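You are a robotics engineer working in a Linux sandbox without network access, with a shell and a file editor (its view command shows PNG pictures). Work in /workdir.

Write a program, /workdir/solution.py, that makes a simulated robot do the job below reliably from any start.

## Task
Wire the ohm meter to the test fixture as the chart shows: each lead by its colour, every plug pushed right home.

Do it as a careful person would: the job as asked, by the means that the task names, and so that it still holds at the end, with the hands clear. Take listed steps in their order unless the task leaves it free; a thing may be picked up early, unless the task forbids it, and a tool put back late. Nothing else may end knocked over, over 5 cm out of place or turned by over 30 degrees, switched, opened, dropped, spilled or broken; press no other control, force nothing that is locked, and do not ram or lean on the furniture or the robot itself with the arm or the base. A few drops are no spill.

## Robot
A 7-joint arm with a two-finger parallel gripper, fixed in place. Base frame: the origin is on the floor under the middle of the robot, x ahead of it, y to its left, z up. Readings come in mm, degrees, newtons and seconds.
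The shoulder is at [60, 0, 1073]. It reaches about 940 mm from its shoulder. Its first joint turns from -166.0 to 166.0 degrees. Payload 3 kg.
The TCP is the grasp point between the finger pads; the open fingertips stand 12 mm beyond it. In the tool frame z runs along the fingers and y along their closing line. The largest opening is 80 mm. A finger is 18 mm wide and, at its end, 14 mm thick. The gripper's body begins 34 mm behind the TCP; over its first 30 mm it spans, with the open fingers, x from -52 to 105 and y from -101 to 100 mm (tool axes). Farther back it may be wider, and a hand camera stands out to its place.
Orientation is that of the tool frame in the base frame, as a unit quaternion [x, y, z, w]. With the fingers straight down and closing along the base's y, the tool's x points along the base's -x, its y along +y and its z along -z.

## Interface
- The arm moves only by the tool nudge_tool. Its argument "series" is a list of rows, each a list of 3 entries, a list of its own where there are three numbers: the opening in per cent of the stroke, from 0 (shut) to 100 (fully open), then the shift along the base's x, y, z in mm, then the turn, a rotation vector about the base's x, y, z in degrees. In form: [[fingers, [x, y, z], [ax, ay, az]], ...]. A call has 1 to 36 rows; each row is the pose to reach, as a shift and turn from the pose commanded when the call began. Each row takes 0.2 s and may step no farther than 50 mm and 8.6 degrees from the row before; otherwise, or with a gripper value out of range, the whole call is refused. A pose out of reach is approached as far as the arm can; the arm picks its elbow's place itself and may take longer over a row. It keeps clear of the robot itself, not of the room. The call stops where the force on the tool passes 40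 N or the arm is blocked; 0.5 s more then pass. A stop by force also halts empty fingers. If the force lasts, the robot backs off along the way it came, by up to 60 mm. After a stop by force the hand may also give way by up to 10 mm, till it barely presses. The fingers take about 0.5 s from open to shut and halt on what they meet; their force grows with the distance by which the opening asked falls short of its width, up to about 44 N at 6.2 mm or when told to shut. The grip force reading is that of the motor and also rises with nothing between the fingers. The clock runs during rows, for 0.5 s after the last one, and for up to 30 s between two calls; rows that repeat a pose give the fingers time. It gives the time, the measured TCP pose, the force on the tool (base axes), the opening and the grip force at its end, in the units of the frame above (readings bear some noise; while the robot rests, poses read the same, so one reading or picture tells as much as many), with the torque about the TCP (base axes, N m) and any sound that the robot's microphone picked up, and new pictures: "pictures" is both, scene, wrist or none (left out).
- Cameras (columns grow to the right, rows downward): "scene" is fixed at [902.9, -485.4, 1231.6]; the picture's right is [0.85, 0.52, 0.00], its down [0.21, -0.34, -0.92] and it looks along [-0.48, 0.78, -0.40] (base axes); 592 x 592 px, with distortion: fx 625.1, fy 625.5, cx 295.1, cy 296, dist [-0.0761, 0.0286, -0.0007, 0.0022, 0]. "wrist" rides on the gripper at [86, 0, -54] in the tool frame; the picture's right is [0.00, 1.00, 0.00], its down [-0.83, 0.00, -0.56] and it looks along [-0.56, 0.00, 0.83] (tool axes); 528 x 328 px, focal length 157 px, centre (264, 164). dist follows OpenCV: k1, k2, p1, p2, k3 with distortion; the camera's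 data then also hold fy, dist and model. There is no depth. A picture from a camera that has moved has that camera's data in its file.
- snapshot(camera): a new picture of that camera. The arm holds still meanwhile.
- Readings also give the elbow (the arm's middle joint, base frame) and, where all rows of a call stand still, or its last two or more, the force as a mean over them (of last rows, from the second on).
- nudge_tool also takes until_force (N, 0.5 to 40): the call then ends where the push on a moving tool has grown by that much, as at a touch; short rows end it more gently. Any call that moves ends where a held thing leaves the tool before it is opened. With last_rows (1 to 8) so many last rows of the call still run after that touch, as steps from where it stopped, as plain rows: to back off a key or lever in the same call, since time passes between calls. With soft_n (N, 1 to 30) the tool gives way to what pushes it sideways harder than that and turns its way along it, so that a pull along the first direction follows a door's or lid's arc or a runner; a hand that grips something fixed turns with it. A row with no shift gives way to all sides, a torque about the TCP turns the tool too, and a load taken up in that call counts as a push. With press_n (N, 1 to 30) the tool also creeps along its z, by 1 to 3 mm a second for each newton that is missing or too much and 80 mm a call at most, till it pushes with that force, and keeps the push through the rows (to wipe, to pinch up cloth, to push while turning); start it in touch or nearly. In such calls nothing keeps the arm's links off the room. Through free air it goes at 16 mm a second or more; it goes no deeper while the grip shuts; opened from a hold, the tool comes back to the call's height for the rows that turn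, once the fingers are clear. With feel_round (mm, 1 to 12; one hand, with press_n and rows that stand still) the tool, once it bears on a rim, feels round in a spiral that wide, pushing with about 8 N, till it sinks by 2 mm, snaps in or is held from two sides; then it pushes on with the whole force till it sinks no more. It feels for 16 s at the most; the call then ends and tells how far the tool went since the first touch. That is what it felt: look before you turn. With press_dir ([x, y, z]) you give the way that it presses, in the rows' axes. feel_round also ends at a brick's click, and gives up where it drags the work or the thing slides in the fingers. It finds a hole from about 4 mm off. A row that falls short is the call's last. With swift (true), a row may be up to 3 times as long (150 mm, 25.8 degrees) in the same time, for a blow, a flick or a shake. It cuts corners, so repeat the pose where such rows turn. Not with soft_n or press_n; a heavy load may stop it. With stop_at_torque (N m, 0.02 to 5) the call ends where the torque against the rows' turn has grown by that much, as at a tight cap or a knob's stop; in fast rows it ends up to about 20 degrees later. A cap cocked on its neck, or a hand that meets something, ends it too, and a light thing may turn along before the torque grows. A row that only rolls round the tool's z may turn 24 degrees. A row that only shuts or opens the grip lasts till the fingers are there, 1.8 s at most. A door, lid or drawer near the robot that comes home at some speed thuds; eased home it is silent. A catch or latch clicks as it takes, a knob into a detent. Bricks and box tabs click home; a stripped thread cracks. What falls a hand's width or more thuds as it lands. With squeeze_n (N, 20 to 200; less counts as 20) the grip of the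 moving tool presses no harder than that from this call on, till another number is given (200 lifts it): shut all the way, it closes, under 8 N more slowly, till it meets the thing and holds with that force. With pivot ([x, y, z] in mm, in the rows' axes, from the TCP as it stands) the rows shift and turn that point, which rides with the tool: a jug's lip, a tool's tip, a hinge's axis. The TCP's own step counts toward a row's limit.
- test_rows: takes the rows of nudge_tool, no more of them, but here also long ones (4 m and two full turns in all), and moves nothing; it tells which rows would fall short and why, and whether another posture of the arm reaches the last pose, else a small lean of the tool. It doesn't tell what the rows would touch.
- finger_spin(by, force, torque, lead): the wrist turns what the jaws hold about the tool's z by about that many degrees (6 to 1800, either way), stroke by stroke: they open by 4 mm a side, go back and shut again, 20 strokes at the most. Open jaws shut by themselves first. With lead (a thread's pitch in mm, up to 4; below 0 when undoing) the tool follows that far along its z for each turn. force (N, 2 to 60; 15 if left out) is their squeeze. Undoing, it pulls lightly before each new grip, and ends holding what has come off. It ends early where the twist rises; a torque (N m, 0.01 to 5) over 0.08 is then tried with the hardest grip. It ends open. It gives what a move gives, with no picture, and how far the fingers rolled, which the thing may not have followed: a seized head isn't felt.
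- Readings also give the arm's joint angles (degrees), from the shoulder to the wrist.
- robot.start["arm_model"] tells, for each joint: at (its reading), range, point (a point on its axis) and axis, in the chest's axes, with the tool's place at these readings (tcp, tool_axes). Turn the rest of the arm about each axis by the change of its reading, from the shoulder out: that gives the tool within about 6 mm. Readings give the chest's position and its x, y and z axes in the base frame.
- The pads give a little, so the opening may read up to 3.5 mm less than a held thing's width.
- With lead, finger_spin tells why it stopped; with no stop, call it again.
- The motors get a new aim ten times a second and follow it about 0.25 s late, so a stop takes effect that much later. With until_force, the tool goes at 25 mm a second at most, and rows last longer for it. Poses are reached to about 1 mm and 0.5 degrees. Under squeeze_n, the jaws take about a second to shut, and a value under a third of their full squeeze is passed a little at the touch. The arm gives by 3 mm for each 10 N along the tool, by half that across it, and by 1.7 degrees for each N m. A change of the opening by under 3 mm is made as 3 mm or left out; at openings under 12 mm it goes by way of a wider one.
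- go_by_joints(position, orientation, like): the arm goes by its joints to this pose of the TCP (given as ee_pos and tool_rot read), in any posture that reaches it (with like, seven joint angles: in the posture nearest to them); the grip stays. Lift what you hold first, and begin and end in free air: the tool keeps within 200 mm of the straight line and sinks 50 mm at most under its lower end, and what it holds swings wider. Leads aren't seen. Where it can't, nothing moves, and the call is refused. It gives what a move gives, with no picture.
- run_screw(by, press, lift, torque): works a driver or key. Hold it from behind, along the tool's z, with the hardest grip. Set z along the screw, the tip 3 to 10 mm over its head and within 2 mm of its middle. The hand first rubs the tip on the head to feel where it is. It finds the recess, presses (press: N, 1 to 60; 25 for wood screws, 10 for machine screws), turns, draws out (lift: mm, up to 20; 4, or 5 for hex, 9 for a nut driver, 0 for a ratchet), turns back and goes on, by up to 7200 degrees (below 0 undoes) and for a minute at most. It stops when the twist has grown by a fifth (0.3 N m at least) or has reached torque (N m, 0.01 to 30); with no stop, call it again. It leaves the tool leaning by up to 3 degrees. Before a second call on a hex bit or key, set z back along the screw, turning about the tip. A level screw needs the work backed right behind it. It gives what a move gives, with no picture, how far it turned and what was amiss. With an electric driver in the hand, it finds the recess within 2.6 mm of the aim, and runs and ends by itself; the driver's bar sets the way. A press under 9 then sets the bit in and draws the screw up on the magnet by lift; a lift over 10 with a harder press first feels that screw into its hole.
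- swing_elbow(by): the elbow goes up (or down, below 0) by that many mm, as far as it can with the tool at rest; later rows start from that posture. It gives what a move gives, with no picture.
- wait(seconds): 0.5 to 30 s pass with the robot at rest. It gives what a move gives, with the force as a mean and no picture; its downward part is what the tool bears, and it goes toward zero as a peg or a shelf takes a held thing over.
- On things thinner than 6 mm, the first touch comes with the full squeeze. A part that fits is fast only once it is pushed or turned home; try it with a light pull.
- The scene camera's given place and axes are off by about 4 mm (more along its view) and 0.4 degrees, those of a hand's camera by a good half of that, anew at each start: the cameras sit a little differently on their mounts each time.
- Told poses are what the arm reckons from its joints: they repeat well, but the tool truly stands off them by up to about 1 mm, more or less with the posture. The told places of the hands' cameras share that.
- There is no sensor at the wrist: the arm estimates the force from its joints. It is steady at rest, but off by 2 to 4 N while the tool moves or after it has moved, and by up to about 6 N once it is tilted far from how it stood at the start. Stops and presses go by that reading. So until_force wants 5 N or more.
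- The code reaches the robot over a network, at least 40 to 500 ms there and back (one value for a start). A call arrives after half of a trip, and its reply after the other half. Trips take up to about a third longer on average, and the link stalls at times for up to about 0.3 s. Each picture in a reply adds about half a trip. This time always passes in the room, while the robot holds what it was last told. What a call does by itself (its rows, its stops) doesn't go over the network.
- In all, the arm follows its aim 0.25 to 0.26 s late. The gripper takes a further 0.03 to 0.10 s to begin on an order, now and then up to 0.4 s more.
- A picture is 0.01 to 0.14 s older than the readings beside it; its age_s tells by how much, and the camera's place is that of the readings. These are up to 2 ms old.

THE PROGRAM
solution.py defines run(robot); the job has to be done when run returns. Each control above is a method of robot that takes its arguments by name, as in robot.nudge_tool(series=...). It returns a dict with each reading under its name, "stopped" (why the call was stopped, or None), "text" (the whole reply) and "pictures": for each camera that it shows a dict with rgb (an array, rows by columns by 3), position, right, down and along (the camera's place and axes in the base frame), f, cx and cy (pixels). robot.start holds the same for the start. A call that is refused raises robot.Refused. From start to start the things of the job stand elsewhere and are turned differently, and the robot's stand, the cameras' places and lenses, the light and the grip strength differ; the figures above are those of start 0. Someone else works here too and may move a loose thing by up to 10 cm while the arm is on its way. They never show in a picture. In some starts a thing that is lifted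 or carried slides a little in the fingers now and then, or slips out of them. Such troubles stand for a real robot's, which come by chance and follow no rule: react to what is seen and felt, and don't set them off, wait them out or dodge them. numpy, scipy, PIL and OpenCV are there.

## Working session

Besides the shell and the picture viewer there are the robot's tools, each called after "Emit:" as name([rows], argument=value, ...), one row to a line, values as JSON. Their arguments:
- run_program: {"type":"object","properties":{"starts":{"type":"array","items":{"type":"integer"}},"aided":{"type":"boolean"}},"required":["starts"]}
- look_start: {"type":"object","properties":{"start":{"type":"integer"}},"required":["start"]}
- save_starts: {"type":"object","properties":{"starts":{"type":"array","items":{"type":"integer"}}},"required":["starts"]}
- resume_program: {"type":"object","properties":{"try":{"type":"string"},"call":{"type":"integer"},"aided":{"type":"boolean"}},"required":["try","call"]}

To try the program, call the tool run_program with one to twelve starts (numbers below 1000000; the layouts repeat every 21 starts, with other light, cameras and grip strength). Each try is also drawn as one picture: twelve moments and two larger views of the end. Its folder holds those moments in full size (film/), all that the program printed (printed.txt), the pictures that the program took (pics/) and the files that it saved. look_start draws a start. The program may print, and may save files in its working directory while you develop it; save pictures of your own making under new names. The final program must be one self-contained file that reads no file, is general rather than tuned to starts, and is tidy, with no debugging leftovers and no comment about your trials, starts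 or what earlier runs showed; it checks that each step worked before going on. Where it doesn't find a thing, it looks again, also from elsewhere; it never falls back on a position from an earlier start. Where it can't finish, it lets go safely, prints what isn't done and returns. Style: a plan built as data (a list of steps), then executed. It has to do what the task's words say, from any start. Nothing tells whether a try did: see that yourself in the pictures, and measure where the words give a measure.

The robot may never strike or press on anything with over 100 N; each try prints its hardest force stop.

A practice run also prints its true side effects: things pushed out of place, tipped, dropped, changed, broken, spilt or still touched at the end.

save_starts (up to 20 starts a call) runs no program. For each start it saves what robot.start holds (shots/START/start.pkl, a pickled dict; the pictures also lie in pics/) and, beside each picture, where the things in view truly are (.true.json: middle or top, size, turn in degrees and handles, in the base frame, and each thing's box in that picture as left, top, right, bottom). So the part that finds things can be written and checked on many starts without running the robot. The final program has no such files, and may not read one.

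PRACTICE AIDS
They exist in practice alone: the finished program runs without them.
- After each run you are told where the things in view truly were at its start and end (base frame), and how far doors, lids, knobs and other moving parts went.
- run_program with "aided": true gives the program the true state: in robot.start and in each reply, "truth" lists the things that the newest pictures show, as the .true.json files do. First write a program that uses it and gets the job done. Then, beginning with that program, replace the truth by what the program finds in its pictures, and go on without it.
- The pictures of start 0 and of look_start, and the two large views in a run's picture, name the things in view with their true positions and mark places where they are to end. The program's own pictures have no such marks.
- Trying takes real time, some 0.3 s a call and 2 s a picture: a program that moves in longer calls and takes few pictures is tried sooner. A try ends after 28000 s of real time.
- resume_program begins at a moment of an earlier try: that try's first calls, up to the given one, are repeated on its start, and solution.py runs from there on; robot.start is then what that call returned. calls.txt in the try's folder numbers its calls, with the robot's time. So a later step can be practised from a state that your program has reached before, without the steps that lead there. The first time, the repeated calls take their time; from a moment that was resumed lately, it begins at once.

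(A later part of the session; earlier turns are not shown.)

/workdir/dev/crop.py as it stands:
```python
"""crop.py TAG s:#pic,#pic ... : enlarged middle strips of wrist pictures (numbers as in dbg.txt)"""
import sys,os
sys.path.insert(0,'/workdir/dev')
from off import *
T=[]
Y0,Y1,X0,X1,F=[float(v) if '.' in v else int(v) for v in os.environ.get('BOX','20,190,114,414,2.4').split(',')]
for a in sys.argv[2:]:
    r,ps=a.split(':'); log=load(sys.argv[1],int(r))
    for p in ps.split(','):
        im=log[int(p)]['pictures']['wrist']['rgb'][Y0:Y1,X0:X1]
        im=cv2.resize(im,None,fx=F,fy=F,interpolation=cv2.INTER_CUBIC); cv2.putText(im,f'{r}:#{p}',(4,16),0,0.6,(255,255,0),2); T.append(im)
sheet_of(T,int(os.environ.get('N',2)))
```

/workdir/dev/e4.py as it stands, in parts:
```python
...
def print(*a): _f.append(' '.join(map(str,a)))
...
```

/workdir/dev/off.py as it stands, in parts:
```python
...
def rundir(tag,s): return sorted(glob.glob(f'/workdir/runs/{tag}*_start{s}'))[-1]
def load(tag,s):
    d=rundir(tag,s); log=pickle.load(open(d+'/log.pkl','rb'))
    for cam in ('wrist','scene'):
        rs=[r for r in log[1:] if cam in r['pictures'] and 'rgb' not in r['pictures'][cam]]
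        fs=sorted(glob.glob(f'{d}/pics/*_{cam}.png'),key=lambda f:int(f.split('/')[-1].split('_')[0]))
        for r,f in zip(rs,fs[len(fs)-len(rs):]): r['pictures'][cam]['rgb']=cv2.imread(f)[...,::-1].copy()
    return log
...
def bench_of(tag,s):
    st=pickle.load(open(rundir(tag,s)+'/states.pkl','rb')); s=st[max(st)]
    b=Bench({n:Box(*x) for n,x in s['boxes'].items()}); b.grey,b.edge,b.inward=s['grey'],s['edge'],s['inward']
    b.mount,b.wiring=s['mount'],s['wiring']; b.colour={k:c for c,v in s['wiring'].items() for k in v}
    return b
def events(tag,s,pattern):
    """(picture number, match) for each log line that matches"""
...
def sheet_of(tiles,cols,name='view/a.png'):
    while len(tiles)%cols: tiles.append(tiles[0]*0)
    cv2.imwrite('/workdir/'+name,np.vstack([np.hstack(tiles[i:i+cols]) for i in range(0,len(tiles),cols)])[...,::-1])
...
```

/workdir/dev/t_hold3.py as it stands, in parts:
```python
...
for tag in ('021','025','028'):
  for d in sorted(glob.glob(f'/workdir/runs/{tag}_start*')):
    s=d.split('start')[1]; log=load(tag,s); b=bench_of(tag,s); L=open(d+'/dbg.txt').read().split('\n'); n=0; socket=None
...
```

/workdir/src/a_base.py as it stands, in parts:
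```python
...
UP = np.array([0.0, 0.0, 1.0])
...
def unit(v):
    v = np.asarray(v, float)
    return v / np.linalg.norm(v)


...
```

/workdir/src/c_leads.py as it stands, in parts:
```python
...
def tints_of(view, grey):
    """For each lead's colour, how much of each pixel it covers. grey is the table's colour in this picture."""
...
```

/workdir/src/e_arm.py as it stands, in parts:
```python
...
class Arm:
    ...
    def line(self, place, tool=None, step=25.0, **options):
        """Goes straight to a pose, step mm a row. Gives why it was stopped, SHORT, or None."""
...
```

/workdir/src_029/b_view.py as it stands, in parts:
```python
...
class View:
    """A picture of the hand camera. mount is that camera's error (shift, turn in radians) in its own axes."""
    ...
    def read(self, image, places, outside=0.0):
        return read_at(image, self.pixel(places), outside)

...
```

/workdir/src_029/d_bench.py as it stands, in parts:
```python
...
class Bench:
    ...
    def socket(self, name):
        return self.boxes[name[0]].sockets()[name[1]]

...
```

```bash
cd /workdir && for t in 024 025 026 027 028 034; do echo -n "$t: runs $(ls -d runs/${t}_* 2>/dev/null | wc -l) nosnap $(cat runs/${t}_*/dbg.txt 2>/dev/null| grep -c 'no snap') high $(cat runs/${t}_*/dbg.txt 2>/dev/null| grep -c 'enter high') snaps: "; cat runs/${t}_*/dbg.txt 2>/dev/null| grep "^push.*SNAP" | awk '{print $2}' | sort -n | awk '{a[NR]=$1} END{printf "n=%d min %s med %s top:", NR, a[1], a[int(NR/2)]; for(i=NR-11;i<=NR;i++) printf " %s", a[i]; print ""}'; done; cat runs/02[4-8]_*/dbg.txt runs/034*/dbg.txt | grep "no snap" | awk '{printf "%s ", $2}'; echo; grep -n "def pose_over" -B30 src/i_job.py | head -5; sed -n 1,60p src/a_base.py | grep -v "^$" | cut -c1-150
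```

```text
024: runs 1 nosnap 0 high 0 snaps: n=2 min -0.70 med -0.70 top:           -0.70 -0.45
025: runs 12 nosnap 12 high 1 snaps: n=117 min -4.52 med -0.53 top: 0.46 0.49 0.56 0.62 0.66 0.68 0.69 0.76 1.03 1.03 1.58 2.09
026: runs 1 nosnap 0 high 0 snaps: n=0 min  med  top:            
027: runs 1 nosnap 0 high 0 snaps: n=1 min -1.02 med  top:            -1.02
028: runs 12 nosnap 6 high 0 snaps: n=121 min -6.92 med -0.86 top: 0.40 0.43 0.57 0.57 0.80 0.90 1.24 1.34 1.46 1.60 1.63 3.57
034: runs 12 nosnap 17 high 1 snaps: n=118 min -5.71 med -0.41 top: 0.91 1.01 1.18 1.38 1.43 1.89 2.30 2.88 2.89 3.30 3.48 5.56
-0.94 1.06 1.36 2.16 -5.72 -7.82 -2.82 -2.23 -5.77 4.76 1.79 4.59 2.97 1.94 -1.23 2.43 -3.94 -2.51 0.09 2.39 1.59 2.69 2.38 3.58 2.76 3.59 3.79 5.16 2.76 7.20 3.73 3.53 2.73 4.63 3.83 
1-# ---------------------------------------------------------------- plugging in
2-
3-# The pin's way (right, back) round a socket, just over the top, that pushes cords off it.
4-SWEEP = [(0, -4), (0, 12), (0, 25), (8, 18), (10, 0), (8, -18), (0, -28), (-8, -18), (-10, 0), (-8, 18), (0, 25),
5-         (0, 0)]
"""Wire the ohm meter to the test fixture as the chart shows.
Plugs lie flat and the sockets face up, so a plug is taken with the fingers leaning one way and set in with
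them leaning the other way. Each lead is lifted by one end till it hangs free, its other end is laid on open
table, and the two ends are plugged in one after the other. At last all plugs are checked from the front.
Lengths are in mm and angles in degrees; joint angles are in radians.
"""
import itertools
import cv2
import numpy as np
from scipy import ndimage, optimize
from scipy.spatial.transform import Rotation
UP = np.array([0.0, 0.0, 1.0])
COLOURS = ("red", "yellow", "blue", "black", "green")
# The instruments: a row of five sockets near the front of each box's top.
PITCH, DISC_RADIUS = 40.0, 11.5
BOX_HALF_LENGTH, BOX_FRONT, BOX_BACK, BOX_HEIGHT = 110.0, 32.0, 108.0, 55.0
# A plug, along its axis from the middle of the barrel toward the pin.
BARREL_RADIUS, BARREL_HALF, PIN_LENGTH, RELIEF_LENGTH, CORD_RADIUS = 6.0, 15.0, 18.0, 10.0, 2.0
TIP, PLUG_HEIGHT = BARREL_HALF + PIN_LENGTH, 42.0
# The hand, in tool axes.
CAMERA_AT, CAMERA_TILT = np.array([86.0, 0.0, -54.0]), 34.1
FINGER_END, FINGER_HALF_WIDTH, FINGER_THICKNESS, STROKE = 12.0, 9.0, 14.0, 80.0
GIVE = 0.25  # mm for each newton on the tool
SHOULDER, SHOULDER_HEIGHT, WRIST_RADIUS = np.array([60.0, 0.0, 0.0]), 333.0, 75.0
# The grip's lean, the openings of idle and of empty shut fingers, and the heights to look at a plug from and to
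# come over a socket at.
LEAN, FINGERS_AJAR, EMPTY, HOVER, STAGE = 40.0, 24.0, 1.0, 65.0, 80.0
# A lead that hangs from the hand: how far down and how far beside the hand its free end is, the height at which
# it hangs free, and how much table it is laid along.
LEAD_LENGTH, OVERHANG, HANG, LANE = 490.0, 48.0, 650.0, 310.0
PATIENCE = 2400.0  # seconds after which nothing new is begun
SHORT = "the arm can't get there"
class Trouble(Exception):
    """A step did not work out."""
class Upset(Trouble):
    """The instruments or the plugs in them may no longer be as they were seen."""
class Buried(Trouble):
    """A lead does not lie so that one of its plugs can be taken."""
# ---------------------------------------------------------------- geometry
def unit(v):
    v = np.asarray(v, float)
    return v / np.linalg.norm(v)
```

```bash
cd /workdir && sed -n 140,290p src/h_pick.py
```

```text
            grip = self.hover(self.failed[-1], kinds)
            self.pinch(grip, (9.3, 11.8) if grip.lean else (7, 22))
        return bool(grips)

    def cord_grip(self, stretches, dislike):
        """The best grip on the few stretches of cord that are disliked least, or None."""
        stretches = sorted((s for s in stretches if not self.failures_at(s[0], 0, 30)), key=lambda s: dislike(s[0]))
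        grips = filter(None, (self.best_grip(stretch, view, CORD_GRIPS) for stretch, view in stretches[:60]))
        return min(grips, key=lambda grip: grip.cost + 0.3 * dislike(grip.plug), default=None)

    def take_cord(self, colour):
        """Takes a lead by its cord, well off its middle if it can."""
        bench, seen = self.bench, [(view, *self.bench.find_cords(colour, view)) for view in self.views]
        lumps = np.vstack([s[2] for s in seen] + [bench.middle + 1000 * UP])

        def dislike(stretch):
            from_plugs = np.linalg.norm(lumps - stretch.middle, axis=1).min()
            return 0.5 * abs(from_plugs - 90) + 3 * max(0, 70 - bench.from_boxes(stretch.middle))

        first = self.cord_grip([(stretch, view) for view, stretches, _ in seen for stretch in stretches], dislike)
        if first is None:
            raise Trouble(f"the {colour} lead can't be taken anywhere")
        view = self.look_down_on(first)

        def offset(stretch):
            return np.linalg.norm(stretch.middle - first.plug.middle)

        grip = self.cord_grip([(s, view) for s in bench.find_cords(colour, view)[0] if offset(s) < 40], offset)
        self.failed.append(grip or first)
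        note("cord", uv(self, first.plug), grip and grip.kind)  # dbg
        if not (grip and self.go(grip.place + HOVER * UP, grip.tool, near=grip.posture)):
            raise Trouble(f"there is no room to take the {colour} cord")
        self.pinch(grip, (1.5, 10))

    def let_go(self):
        self.arm.set_fingers(FINGERS_AJAR)
        self.hold(None)
        self.arm.line(self.arm.place + HOVER * UP, step=15)

    def lay_down(self):
        """Lays what the hand holds on its resting place."""
        arm, place, tool = self.arm, self.rest.place, self.rest.tool
        if not (self.rest.posture is not None and self.go(place + HOVER * UP, tool, near=self.rest.posture)
                or self.go(place + HOVER * UP, tool)):
            raise Trouble(f"there is no way to lay the {self.held.colour} lead down")
        arm.line(place + 30 * UP, tool, step=15)
        arm.line(place + 1.5 * UP, tool, step=3, until_force=8)

    # ---- laying a lead out

    def drag_out(self):
        """Drags a lead that is held by its cord up and down the table, so that its ends trail out apart."""
        arm, bench = self.arm, self.bench
        here = bench.right_of(arm.place)
        side = 1 if here > 0 else -1
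        for right, height in ((here, 110), (300 * side, 110), (0, 110), (-300 * side, 110), (-390 * side, 30)):
            place = bench.spot(right, 0, height)
            place = within_easy_reach(place + (110 - bench.inside_edge(place)) * bench.inward)
            tool = turn(UP, heading_of(place - SHOULDER) - heading_of(arm.place - SHOULDER)) @ arm.tool
            if arm.line(place, tool, step=14) or arm.width < EMPTY:
                break
        arm.line(at_height(arm.place, bench.level + 30), step=10, until_force=10)

    def hanging(self, place, height):
        """A tool pose at height that is easy for the arm and lets the held lead hang over a place."""
        out = at_height(place - SHOULDER, 0)
        lean = np.clip(0.1 * (np.linalg.norm(out) - 450) + 0.045 * (height - 300), -20, 42)
        beside = OVERHANG * np.sign(self.held.axis[0]) * unit(out)
        return at_height(place - beside, self.bench.level + height), tool_axes(heading_of(out), lean)

    def hoist(self, pull):
        """Lifts the held lead till it hangs free over the table, pulling with about so many newtons at the most."""
        arm, bench, start = self.arm, self.bench, self.arm.place
        foot = within_easy_reach(start + bench.inward * max(0, 120 - bench.inside_edge(start)))
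        out = unit(at_height(foot - SHOULDER, 0))
        easy = np.radians([heading_of(out), 20, 0, 110, 0, 40, 0])
        caught = "force" in (arm.pull(at_height(foot, bench.level + 270), arm.tool, pull) or "")
        if not caught:
            if not any(self.go(*self.hanging(foot + farther * out, 270), near=easy) for farther in (0, 40, 80)):
                raise Trouble(f"there is no way to lift the {self.held.colour} lead")
            caught = arm.pull(*self.hanging(foot, HANG), pull)
        self.check_hold()
        if caught:
            note("snag", arm.place[2] - self.bench.level, str(caught)[:60])  # dbg
            arm.line(at_height(arm.place, start[2]))
            raise Trouble(f"the {self.held.colour} lead is caught")

    def landings(self, colour, sockets):
        """(plug, lane, socket) for ways in which a lead's free plug could lie near one of the sockets, the best first.

        The plug tips over along the lane. On the hand's way to the socket, the cord turns it about its pin.
        """
        bench, options = self.bench, []
        free_of = bench.distance_to_leads(self.views, [c for c in COLOURS if c != colour])
        middles = np.array([bench.spot(right, front, BARREL_RADIUS)
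                            for right in range(-440, 441, 20) for front in range(110, 271, 16)])
        tried = sum(np.clip(45 - 0.3 * np.linalg.norm(middles - plug.middle, axis=1), 0, None)
                    for plug in self.laid if plug.colour == colour)
        for side, bearing in itertools.product((1, -1), (60, 75, 90, 105)):
            lane, axis = (towards(bench.heading + side * (bearing + turned)) for turned in (0, 30 if sockets else 10))
            tips, hand = middles + TIP * axis, Grip(Plug(colour, np.zeros(3), axis), -BARREL_RADIUS, LEAN).hand()[::2]
            ends = tips - LANE * lane
            near_leads = np.clip(60 - free_of(middles[:, None] + np.outer(np.arange(-60, 46, 15), axis)), 0, None)
            cost = (tried + 0.03 * (near_leads ** 2).mean(1) + 0.3 * abs(bearing - 90)
                    + 1.2 * np.clip(28 - bench.clearance(middles[:, None] + hand).min(1), 0, None)
                    + 1.5 * np.clip(65 - bench.inside_edge(tips), 0, None)
                    + 1.5 * np.clip((20 if sockets else 50) - bench.inside_edge(ends), 0, None)
                    + 1.5 * np.clip((75 if sockets else 115) - bench.from_boxes(ends), 0, None)
                    + 0.008 * np.linalg.norm(middles - self.arm.place, axis=1)
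                    + sum(np.linalg.norm(p - within_easy_reach(p), axis=1) for p in (tips, ends)))
            for socket in sockets or [None]:
                total = cost
                if socket:
                    way = at_height(bench.socket(socket), middles[0, 2]) - middles
                    total = (cost + 2 * np.clip(np.linalg.norm(way, axis=1) - 340, 0, None)
                             + 0.15 * np.clip(260 + way @ lane, 0, None))
                options += [(total[i], Plug(colour, middles[i], axis), lane, socket) for i in np.argsort(total)[:3]]
        return [option[1:] for option in sorted(options, key=lambda option: option[0])]

    def lay_out(self, sockets, pull):
        """Lifts a lead clear of all others by the end in the hand, and lays its other end on open table.

        That end is set on its pin and tipped over along a lane. Gives the one of the sockets that the held end
        then reaches best.
        """
        arm, bench, colour = self.arm, self.bench, self.held.colour
        for plug, lane, socket in self.landings(colour, sockets):
            grip = Grip(plug, bench.level, LEAN)
            if any(self.wrist_is_clear(joints) for _, joints in self.postures(grip.place, grip.tool)[:2]):
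                break
        note("landing", uv(self, plug), "f%.0f" % (-(plug.middle - bench.middle) @ towards(bench.heading)), socket, 0.0)  # dbg
        self.hoist(pull)
        self.laid.append(plug)
        self.failed, start, end = [], plug.tip + 7 * lane, plug.tip - LANE * lane
        self.rest = Grip(Plug(colour, end, -lane), bench.level, LEAN if sockets else 0)
        stopped = (arm.line(*self.hanging(start, HANG), step=14) or arm.stay(8)
                   or arm.line(*self.hanging(start, LEAD_LENGTH + 55), step=12)
                   or arm.line(*self.hanging(end, 250), step=14))
        self.check_hold()
        if stopped:
            raise Upset(f"the {colour} lead could not be laid out: {stopped}")
        return socket


def within_easy_reach(places):
    """The nearest places over which a lead can be raised and lowered without a change of posture."""
    out = (places - SHOULDER) * [1, 1, 0]
    reach = np.linalg.norm(out, axis=-1, keepdims=True)
    return places + out * (np.clip(reach, 375, 745) / reach - 1)
```

```bash
cd /workdir && cat > dev/t_z.py <<'EOF'
import sys
sys.path.insert(0,'/workdir/dev')
from off import *
tag=sys.argv[1]
for a in sys.argv[2:]:
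    s=int(a); log=pickle.load(open(rundir(tag,s)+'/log.pkl','rb')); b=bench_of(tag,s)
    hist={}
    for n,r in enumerate(log):
        for t in r.get('truth',[]):
            if 'plug' in t['name'] and t['centre'][2]<820:
                for k in b.colour:
                    if np.linalg.norm((np.array(t['centre'])-b.socket(k))[:2])<6 and t['centre'][2]>795: hist.setdefault(k,[]).append((n,t['centre'][2]))
    for k,h in hist.items():
        if max(z for _,z in h)>807.2:
            out=[];last=None
            for n,z in h:
                if z!=last: out.append(f'#{n}:{z}')
                last=z
            print(s,k,b.colour[k],' '.join(out))
EOF
python3 dev/t_z.py 034 73 74 75 76 77 78 79 80 81 83 87 93; python3 dev/t_z.py 028 43 44 46 47 49 51 53 55 56 57 59 60; BOX=40,300,134,394,1.4 N=4 python3 dev/crop.py 034 83:72,73 74:70,71 93:35,80,81,82
```

```text
73 ('fixture', 2) green #53:810.0
74 ('fixture', 1) red #72:809.0
76 ('meter', 4) green #71:809.0 #74:810.0
83 ('fixture', 1) red #74:811.0 #77:812.0
93 ('meter', 3) black #36:809.0
93 ('meter', 0) red #77:809.0
```

View /workdir/view/a.png

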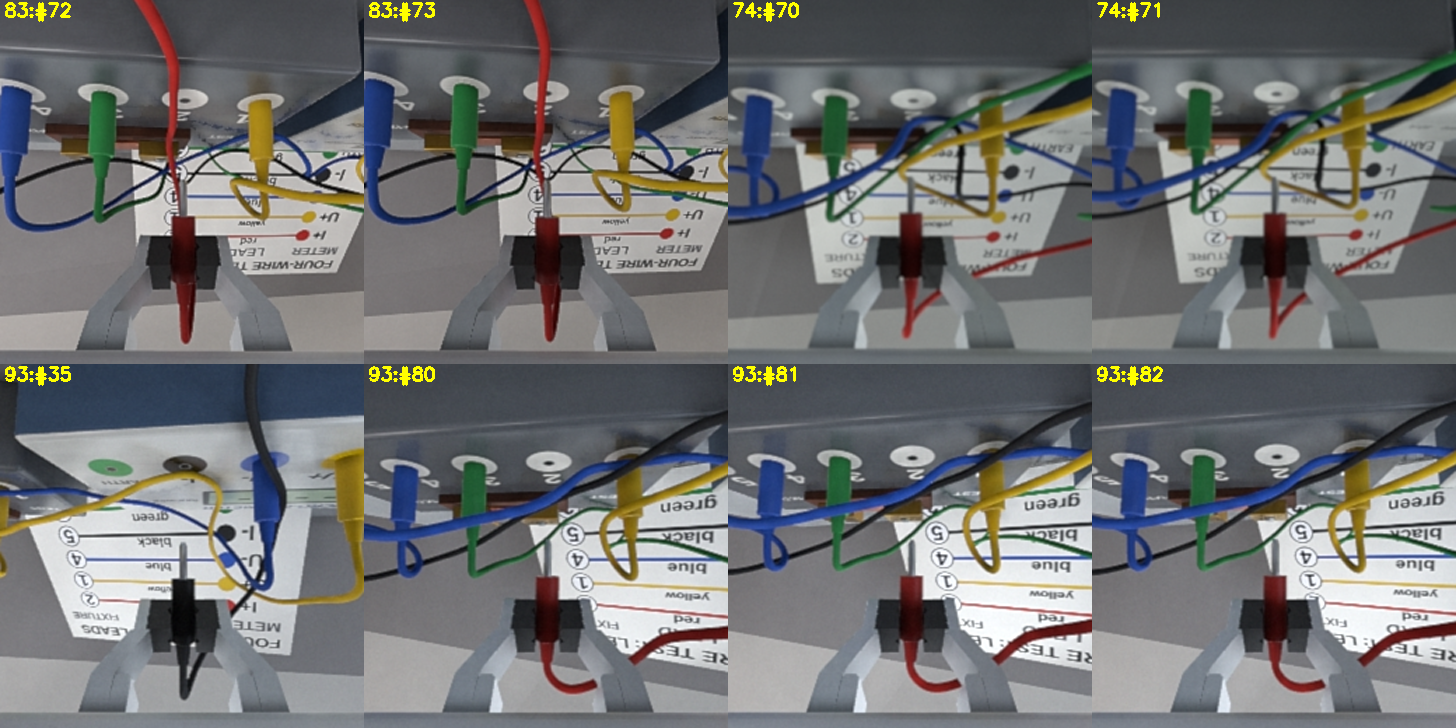

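```bash
cd /workdir && sed -n '50,131p' runs/034_start73/dbg.txt | grep -v "^slide\|^width\|^close" | cut -c1-150; echo ======; sed -n '/== green/,$p' runs/034_start76/dbg.txt | grep -v "^width\|^close" | cut -c1-170 | tail -75
```

```text
push -1.40 21.70 SNAP
== yellow 205 #32 #33 #34
found [('u56 d196 e50 h57', 0.04), ('u75 d169 e86 h59', 0.05)] []
== green 217 #35 #36 #37
found [('u-35 d171 e63 h75', 0.04), ('u-25 d132 e101 h75', 0.04)] [((40.0, 0, 0), 9), ((40.0, 0, 0), 4)] #38
take (40.0, 0, 0) clutter 0.00 high 0.32
landing u220 d168 e86 h-120 f190 ('meter', 4) 0.00
carry ('meter', 4) 0 wound 0.00 #40
enter 1.00 0.40 7.60 [-0.7, 1.2,-7.6]
push -1.30 21.10 SNAP
== green 260 #41
found [('u288 d215 e46 h-134', 0.03)] [((40.0, 0, 0), 6)] #42
take (40.0, 0, 0) clutter 0.00 high -0.28
carry ('fixture', 2) 0 wound 0.00 #44
enter 1.00 0.40 6.11 [-0.6, 0.2,-6.1]
push 0.09 22.60 no snap #45
sweep [-0.9,-0.3, 2.3]
enter 1.00 0.40 5.91 [-0.5, 1. ,-5.9]
  in 13.31
regrip 11.20
push 2.39 3.30 no snap #46
sweep [-0.1,-0.6, 1.4]
enter 1.00 0.40 2.31 [ -0.7,  0.6,-10.1]
regrip 11.00
push 1.59 2.60 no snap #47
TROUBLE the green plug did not go home in the fixture
== green 328 #48
found [('u255 d181 e74 h-107', 0.04)] [((40.0, 0, 0), 2)] #49
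take (40.0, 0, 0) clutter 0.00 high -0.28
carry ('fixture', 2) 0 wound 0.00 #51
sweep [0.5,0.4,2.5]
enter 1.00 0.40 6.71 [-0.5, 0.9,-6.7]
regrip 11.00
push 2.69 3.30 no snap #52
sweep [-0.5, 0.2, 1.8]
enter 1.00 0.40 2.31 [ -0.7, -0.1,-10. ]
regrip 11.20
push 2.89 5.30 SNAP
== red 381 #53 #54 #55
found [('u-170 d113 e121 h-80', 0.04), ('u-177 d73 e160 h-77', 0.05)] [((40.0, 0, 0), 4), ((40.0, 20, 0), 19)] #56
take (40.0, 0, 0) clutter 0.00 high 0.02
landing u60 d164 e86 h-120 f190 ('meter', 0) 0.00
carry ('meter', 0) 0 wound 0.00 #58
enter 1.00 0.40 7.20 [-0.4, 0.6,-7.2]
push -2.00 19.10 SNAP
== red 426 #59
found [('u44 d155 e89 h-138', 0.03)] [((40.0, 0, 0), 5)] #60
take (40.0, 0, 0) clutter 1.24 high -0.08
carry ('fixture', 1) 0 wound 0.00 #62
enter 1.00 0.40 6.51 [-0.7, 1.1,-6.5]
push -1.01 20.90 SNAP
== yellow 456 #63 #64 #65
found [] []
== yellow 468
found [] []
TROUBLE the yellow lead can't be taken anywhere
== yellow 470 #66 #67 #68
found [] []
== yellow 480
======
found [('u-140 d96 e138 h-51', 0.03), ('u143 d175 e90 h-80', 0.04)] [((40.0, 0, 0), 3), ((40.0, 0, 0), 3)] #64
take (40.0, 0, 0) clutter 0.00 high 0.31
slide 0.20 T(ax1 tilt-1)
landing u400 d225 e108 h-120 f174 ('fixture', 2) 0.00
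carry ('fixture', 2) 0 wound 0.00 #66
slide -1.00 T(ax-0 tilt0)
enter 1.00 0.40 4.82 [ 0. ,-0.1,-4.8]
  in 10.22
push 0.88 28.10 SNAP
== green 487 #67
found [('u371 d205 e107 h-89', 0.03)] [((40.0, 0, 0), 3)] #68
take (40.0, 0, 0) clutter 0.00 high 0.31
slide -0.00 T(ax1 tilt0)
carry ('meter', 4) 0 wound 0.00 #70
slide -1.20 T(ax-0 tilt-0)
enter 1.00 0.40 0.41 [-0.2,-0.1,-3.9]
  in 10.41
push 1.89 28.80 SNAP
== check meter #71
H m -0.4/T-0 -0.2/T-0 -0.4/T-0 -0.2/T-0 5.1/T3 #72
H m 0.0/T-0 0.0/T-0 -0.2/T-0 -0.4/T-0 3.9/T3 #73
H m -0.4/T-0 -0.2/T-0 -0.4/T-0 0.0/T-0 3.7/T3
== mend 534 ('meter', 4) 3.90
push 3.79 6.30 no snap
== check fixture #74
H f 0.0/T-0 0.8/T-0 1.0/T-0 1.0/T-0 1.2/T-0
== check meter #75
H m -0.2/T-0 0.0/T-0 -0.2/T-0 -0.2/T-0 4.7/T4 #76
H m 0.0/T-0 0.2/T-0 -0.2/T-0 -0.2/T-0 4.1/T4 #77
H m 0.0/T-0 0.2/T-0 -0.2/T-0 0.2/T-0 3.9/T4
== mend 564 ('meter', 4) 3.70
   [570 t=1153] nudge_tool  pop [ 3.3,-0.1, 1. ] #78 #79
slide -0.80 T(ax-0 tilt1)
sweep [-0.8, 0.1, 2. ]
enter 1.00 0.40 4.61 [-0.3, 1.6,-4.6]
  in 5.61
regrip 3.10
TROUBLE the green lead slipped in the fingers #80
again meter 0.67 #81
H m -0.2/T-0 0.2/T-0 -0.2/T-0 -0.2/T-0 None/T? #82
again fixture 40.01 #83
again fixture 39.40 #84
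H f 0.0/T1 1.4/T-0 0.8/T-0 0.8/T-0 1.0/T-0
== check fixture #85
H f 0.7/T1 1.4/T-0 1.2/T-0 1.0/T-0 1.2/T-0
== green 619 #86 #87 #88 #89
found [] []
== green 634
   [642 t=1271] nudge_tool  pop [-0.6, 0.4, 0.6] #90
slide -0.40 T(ax0 tilt2)
landing u-300 d155 e92 h120 f190 ('meter', 4) 0.00
carry ('meter', 4) 0 wound 0.00 #91
slide -0.40 T(ax0 tilt1)
sweep [0.1,0.4,1.9]
enter 1.00 0.40 -0.39 [-0. ,-0.2, 0.2]
enter 3.20 0.40 -0.79 [-0.6, 3.9, 0.7]
enter -1.20 0.40 4.21 [-0.5,-1.1,-4.2]
  in 6.50
regrip 0.00
TROUBLE the green lead slipped in the fingers #92
again meter 0.00 #93
H m -0.4/T-0 0.0/T-0 -0.4/T-0 -0.2/T-0 None/T? #94
again fixture 1.55 #95
H f 1.8/T1 1.4/T-0 None/T? 1.0/T-0 1.0/T-0
== green 699 #96 #97 #98
found [('u-268 d153 e84 h-175', 0.03)] []
== green 711
found [('u-268 d153 e84 h-175', 0.03)] [((0, 0, 0), 4)] #99
take (0, 0, 0) clutter 0.00 high 0.28
landing u-140 d142 e92 h100 f190 None 0.00
== check meter #100
H m -0.2/T-0 0.0/T-0 -0.2/T-0 0.0/T-0 None/T?
== check fixture #101
H f 2.0/T1 1.6/T-0 None/T? 1.2/T-0 1.4/T-0 #102
end: calls 751 time 1495.80 cpu 39.35
```

```bash
cd /workdir && BOX=30,290,124,404,1.3 N=4 python3 dev/crop.py 034 76:70,78,79,91 73:44,45,47,52 93:50,68,69,70 74:52 && cp view/a.png view/b.png; BOX=0,328,0,528,1.35 N=2 python3 dev/crop.py 034 73:33,36,54,64 76:80,92; grep -n "no snap\|enter high" runs/025_*/dbg.txt runs/028_*/dbg.txt | cut -c6-80
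```

```text
025_start24/dbg.txt:63:push -0.94 24.80 no snap #36
025_start24/dbg.txt:100:push 1.06 23.20 no snap #51
025_start27/dbg.txt:50:push 1.36 25.40 no snap #32
025_start27/dbg.txt:100:push 2.16 21.70 no snap #56
025_start29/dbg.txt:36:push -5.72 19.50 no snap #23
025_start29/dbg.txt:52:push -7.82 13.00 no snap #28
025_start30/dbg.txt:69:push -2.82 27.20 no snap #36
025_start31/dbg.txt:115:push -2.23 25.50 no snap #63
025_start32/dbg.txt:91:enter high 0 2.98 #52
025_start32/dbg.txt:111:push -5.77 17.20 no snap #57
025_start33/dbg.txt:93:push 4.76 1.30 no snap #56
025_start41/dbg.txt:136:push 1.79 -7.90 no snap #67
025_start41/dbg.txt:141:push 4.59 1.60 no snap #68
028_start43/dbg.txt:185:push 2.97 6.20 no snap #76
028_start44/dbg.txt:73:push 1.94 5.10 no snap #36
028_start53/dbg.txt:140:push -1.23 29.00 no snap #66
028_start55/dbg.txt:41:push 2.43 4.50 no snap #28
028_start57/dbg.txt:93:push -3.94 18.80 no snap #49
028_start57/dbg.txt:130:push -2.51 24.20 no snap #64
```

View /workdir/view/b.png

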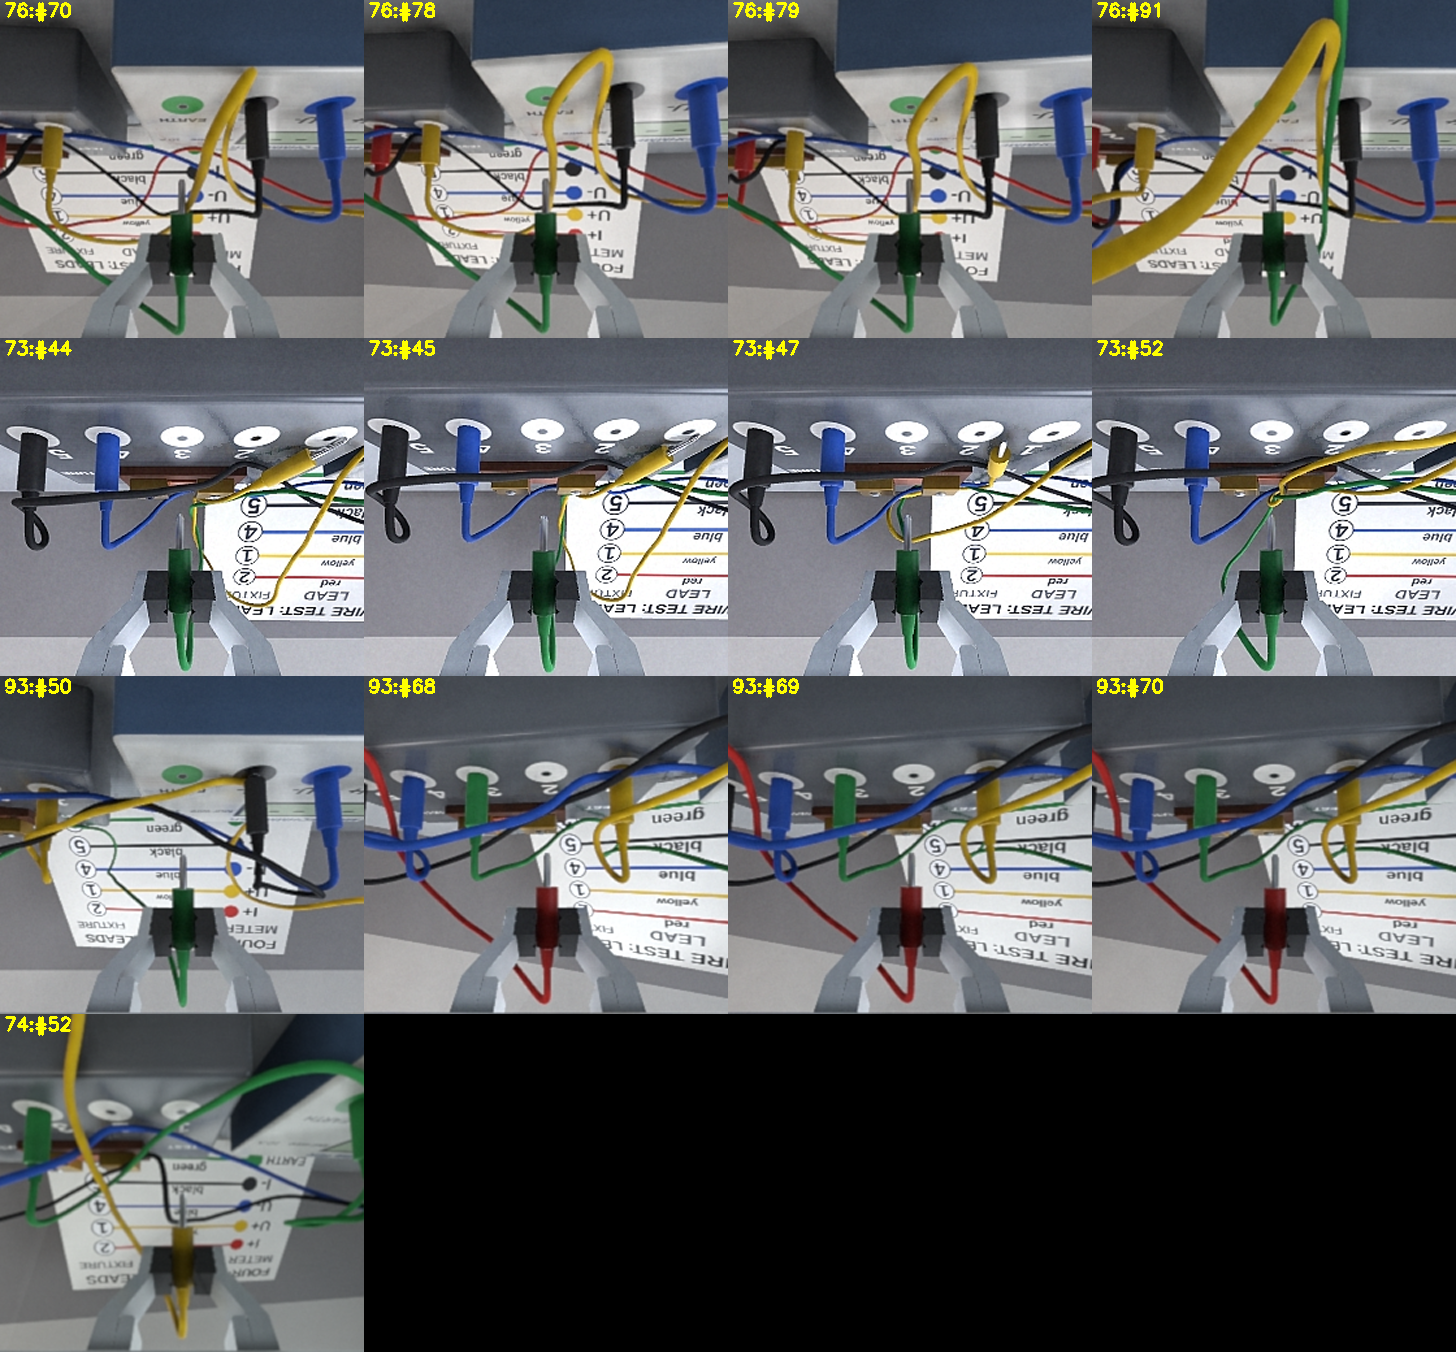

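View /workdir/view/a.png

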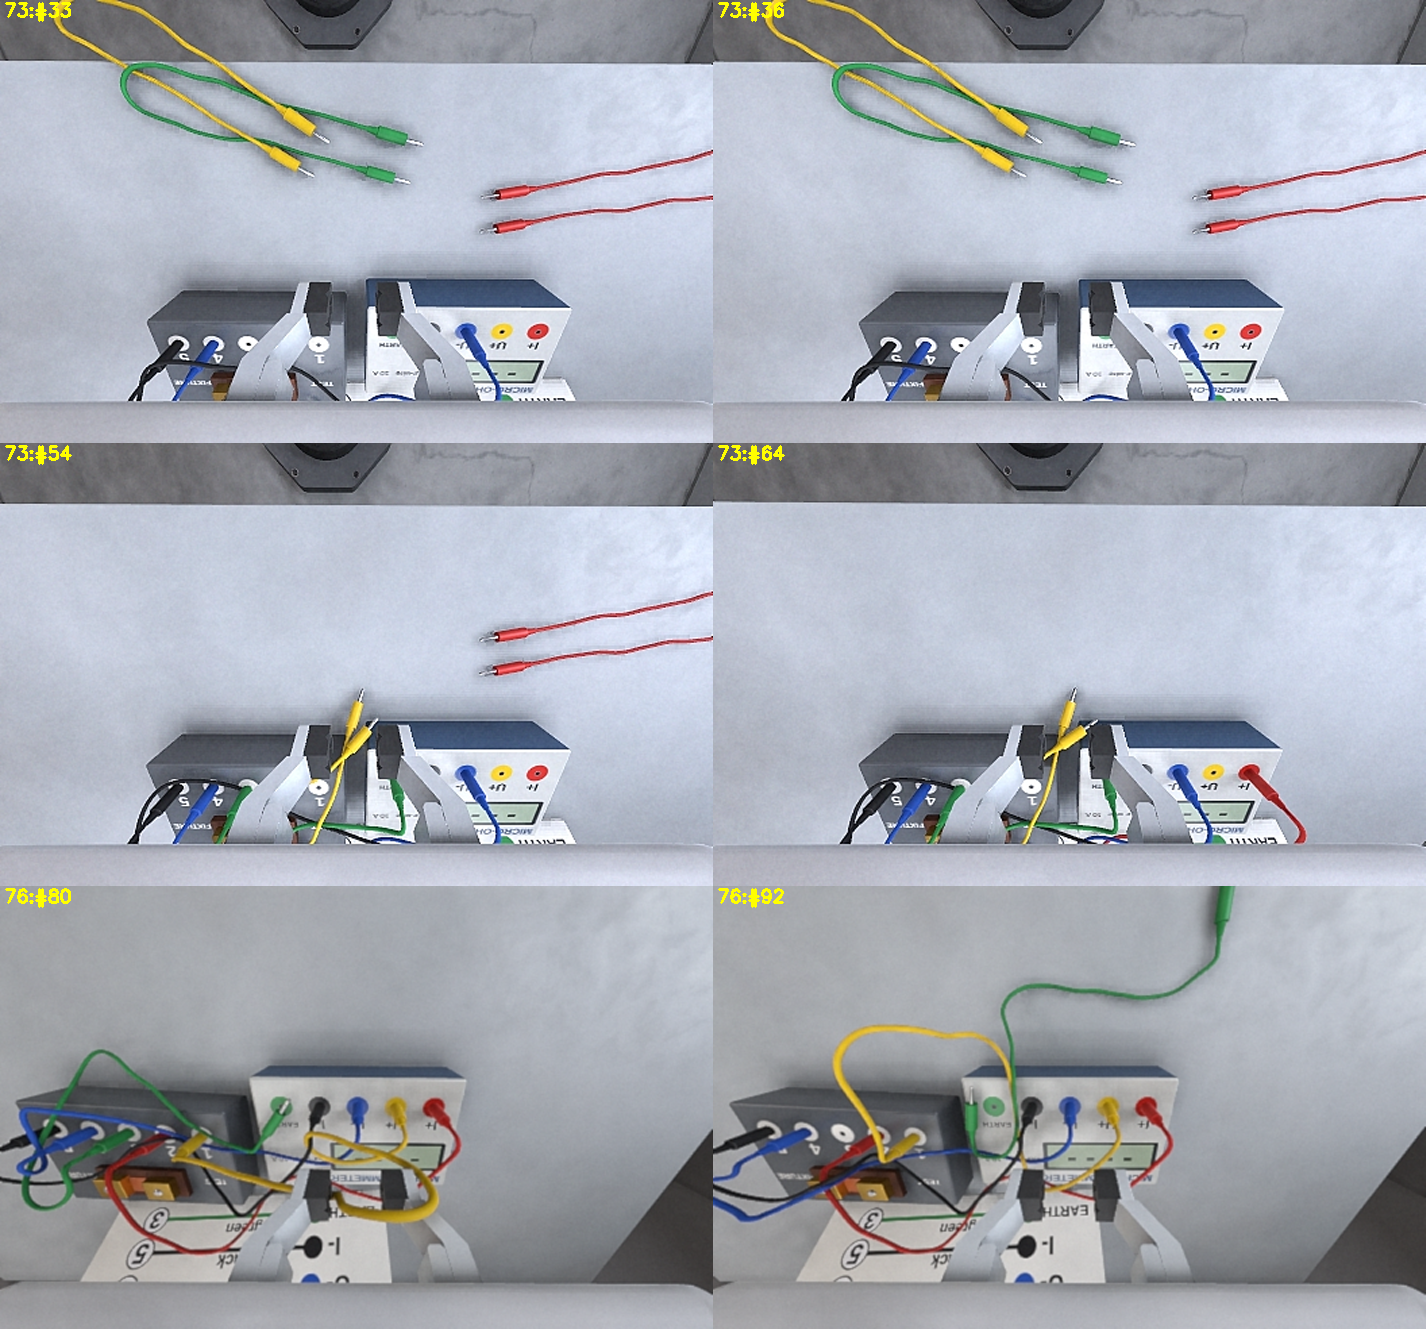

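```bash
cd /workdir; grep -n "^==\|^lay\|^carry\|posture off\|no lead" runs/034_start93/dbg.txt | cut -c1-100 | head -48 | tr '\n' ';'; echo; for r in runs/034_* runs/028_*; do echo -n "${r: -2}: "; grep "^push.*SNAP" $r/dbg.txt | awk '{printf "%.1f%s ", $2, ($3>12?"*":"")}'; echo; done; BOX=130,300,60,470,1.15 N=3 python3 dev/crop.py 034 93:21,31,41,52,59,72 74:21,31,44,58 76:21,31
```

```text
8:== blue 35 #10 #11 #12;15:carry ('fixture', 3) 0 wound 0.00 #15;20:== blue 81 #16;26:carry ('meter', 2) 0 wound 0.00 #19;30:== yellow 114 #20 #21 #22;38:carry ('fixture', 0) -6 wound 0.00 #25;43:== yellow 162 #26;49:carry ('meter', 1) 0 wound 0.00;55:== black 196 #30 #31 #32;62:carry ('meter', 3) -6 wound 0.00 #35;67:== black 244 #36;73:carry ('fixture', 4) 0 wound 0.00;80:== green 277 #40 #41 #42;91:posture off True [ 153.,  41.,-114., 144.,  43.,  63., -33.] [ 42.,-17.,  0.,147., -0., 49.,  0.];95:posture off True [ 149.,  46.,-112., 143.,  47.,  66., -35.] [ 42.,-17.,  0.,147., -0., 49.,  0.];96:carry ('fixture', 2) 0 wound 0.00 #45;100:== green 332 #46;106:carry ('meter', 4) 0 wound 0.00 #49;117:== red 379 #51 #52 #53;119:== red 391 #54 #55 #56;121:== red 401;128:== red 414 #58 #59 #60;130:== red 426;135:== red 445 #62 #63 #64;142:carry ('fixture', 1) -6 wound 0.00 #67;160:== red 530 #71 #72 #73;167:carry ('meter', 0) 0 wound 0.00 #76;172:== red 581 #77;179:carry ('fixture', 1) -6 wound 0.00;199:== check meter #83;201:== check fixture #84;
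73: -5.7* -0.8* -2.1* -1.4* -1.3* 2.9 -2.0* -1.0* 
74: 0.8 1.0 0.4 0.2* 0.9 1.2 3.5 0.7 0.2* 2.9 
75: -1.8* -4.5* 0.7* -2.5* -1.7* -0.2 -2.2* 0.1* -0.9* 0.5 
76: 0.6 0.6* 0.3 0.4* -0.5* 0.4 -0.3 1.4 0.9* 1.9* 
77: -4.1* -2.5* -2.7* -1.9* -1.5* -4.5* -4.9* -4.4* -4.8* -3.0* 
78: -4.2* -1.2* 0.5 0.7 -1.7* 0.0 -1.5* 0.8 -3.0* -3.5* 
79: -3.1* -4.6* -3.8* -4.9* 0.2 0.3 -3.2 -1.0 0.1 0.5 
80: -2.3* -0.9* -1.0* -1.0 -0.2 -0.5 -1.8* -3.2* -0.4 -1.5* 
81: -2.0* 0.9 -0.0 0.1 0.4 -1.3* -0.1 -3.6* 0.5 -1.0* 
83: -1.3* -0.6 -0.3 -0.3 -0.1 -0.3 -0.3 -0.2 5.6 -0.3 
87: -0.6* -0.8* -0.7* -1.4* -1.4* -1.9 0.3 0.3 -1.0 -1.5* 
93: -0.2 0.3 0.1 0.6 3.3 0.0 0.3 0.7 2.3 1.4 
43: 0.1 0.4 0.4 0.2 -0.9 -0.1 0.1 0.1 0.4 -0.1 
44: 0.2* 0.3 -0.4 -0.4* 1.2 -0.2 -0.1 -0.8* -0.3 -0.9 
46: 0.2 0.4 0.3 0.8 0.9 0.4 1.6 0.6 0.4 0.1 
47: -2.7* -1.8* -4.4* 0.2* -1.4* -2.7* -1.3 -2.9* -1.3* -1.2* 
49: -6.9* -4.1* -2.9* -3.1* -5.6* -5.1* -5.2* -5.8* -6.4* -2.9 
51: -2.9* -4.4* -4.1* -1.8 -4.9* -0.0* -4.9* -5.6* -0.4 -4.9* 
53: -0.4* -0.8 -0.4 -0.6 -0.0 -0.7 0.4 0.6 3.6 1.6 
55: -0.7* -0.7* -0.3* -0.9* -0.5* -1.7* -0.6* -1.7* -0.9* -1.3* 
56: -2.5* -1.3* -1.2 -1.0* 1.3 -2.5* -0.2* -3.1* -3.1* -1.4* 
57: -3.2* 0.2* -5.3* -3.1* -0.5 -6.1* 1.5 -0.6* 0.4 -0.8* 
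59: -1.8* -2.5* -3.9* -0.9 -2.3* -0.6 -3.5* -3.7* -1.1* -1.1 -1.0 
60: -2.0 -0.6 -0.0 -0.1 -0.9* -1.3 -1.5* -0.8 -0.8 -0.1 
```

View /workdir/view/a.png

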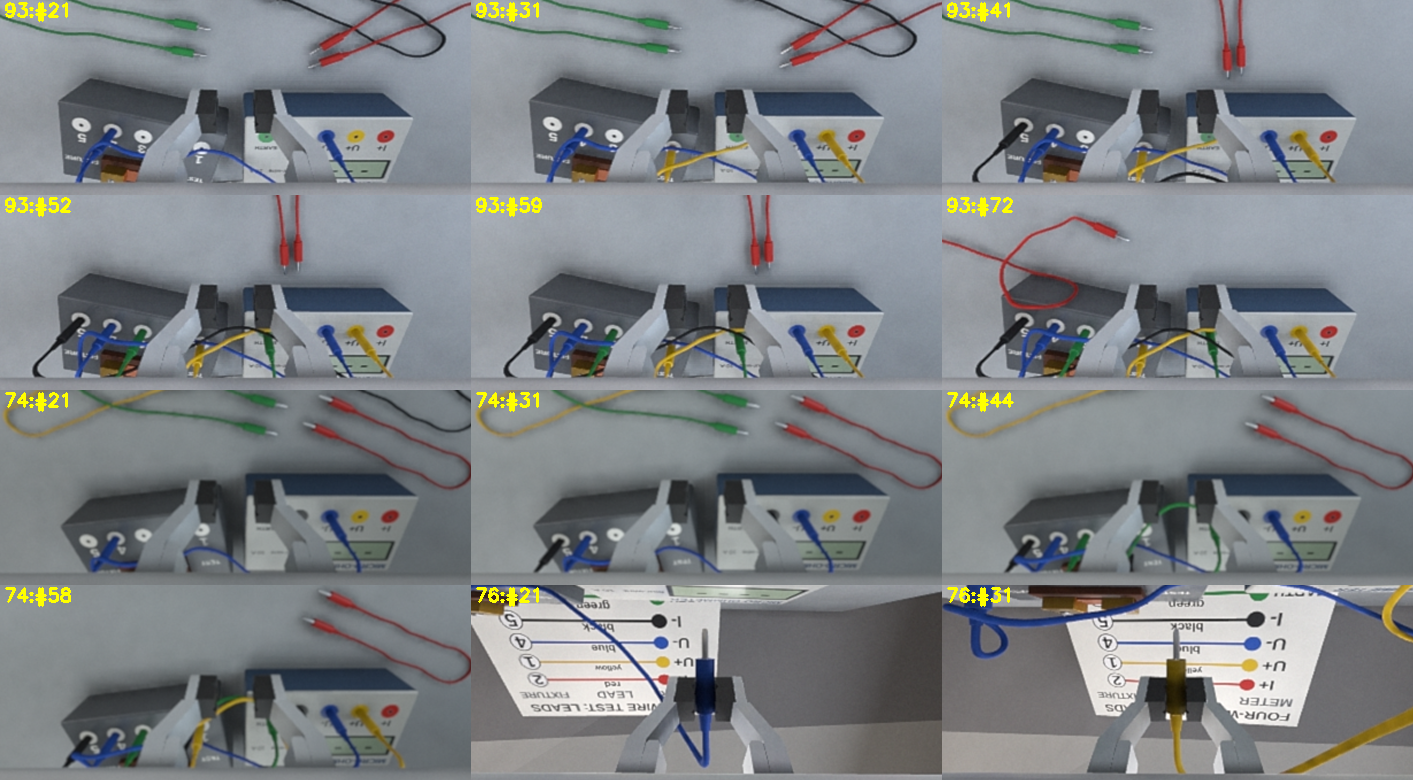

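```bash
cd /workdir && cat > dev/t_sh.py <<'EOF'
"""collects rectified plug strips from check pictures"""
import sys,re
sys.path.insert(0,'/workdir/dev')
from off import *
D=[]
for tag in ('025','028','034'):
    for d in sorted(glob.glob(f'/workdir/runs/{tag}_start*')):
        s=int(d.split('start')[1]); log=load(tag,s); b=bench_of(tag,s)
        for n,m in events(tag,s,r'H ([mf]) (.*)'):
            name={'m':'meter','f':'fixture'}[m.group(1)]
            v=View(log[n],b.mount); v.tints=tints_of(v,b.grey)
            for i,item in enumerate(m.group(2).split()[:5]):
                t=item.split('/T')[1]
                if t=='?': continue
                D.append(dict(tag=tag,s=s,n=n,socket=(name,i),colour=b.colour[(name,i)],place=b.socket((name,i)),true=abs(float(t)),reply={k:x for k,x in log[n].items() if k!='truth'},mount=b.mount,grey=b.grey,old=item.split('/')[0]))
pickle.dump(D,open('/workdir/dev/sh.pkl','wb')); print(len(D),sum(d['true']>1.5 for d in D))
T=[]
for d in [d for d in D if d['true']>1.5]+[d for d in D if d['true']<1.5][::22]:
    v=View(d['reply'],d['mount']); side=unit(np.cross(d['place']-v.place,UP))
    P=d['place']+np.arange(56,-8,-.25)[:,None,None]*UP+np.outer(np.arange(-14,14,.25),side)
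    im=np.ascontiguousarray((np.clip(v.read(v.rgb,P),0,1)*255).astype(np.uint8))
    for h in (0,30): cv2.line(im,(0,int((56-h)*4)),(10,int((56-h)*4)),(255,0,255),1)
    cv2.putText(im,f"{d['s']} T{d['true']:.0f} {d['old']}",(2,12),0,0.42,(255,255,255),1); T.append(im)
sheet_of(T,13)
EOF
python3 dev/t_sh.py
```

```text
337 17
```

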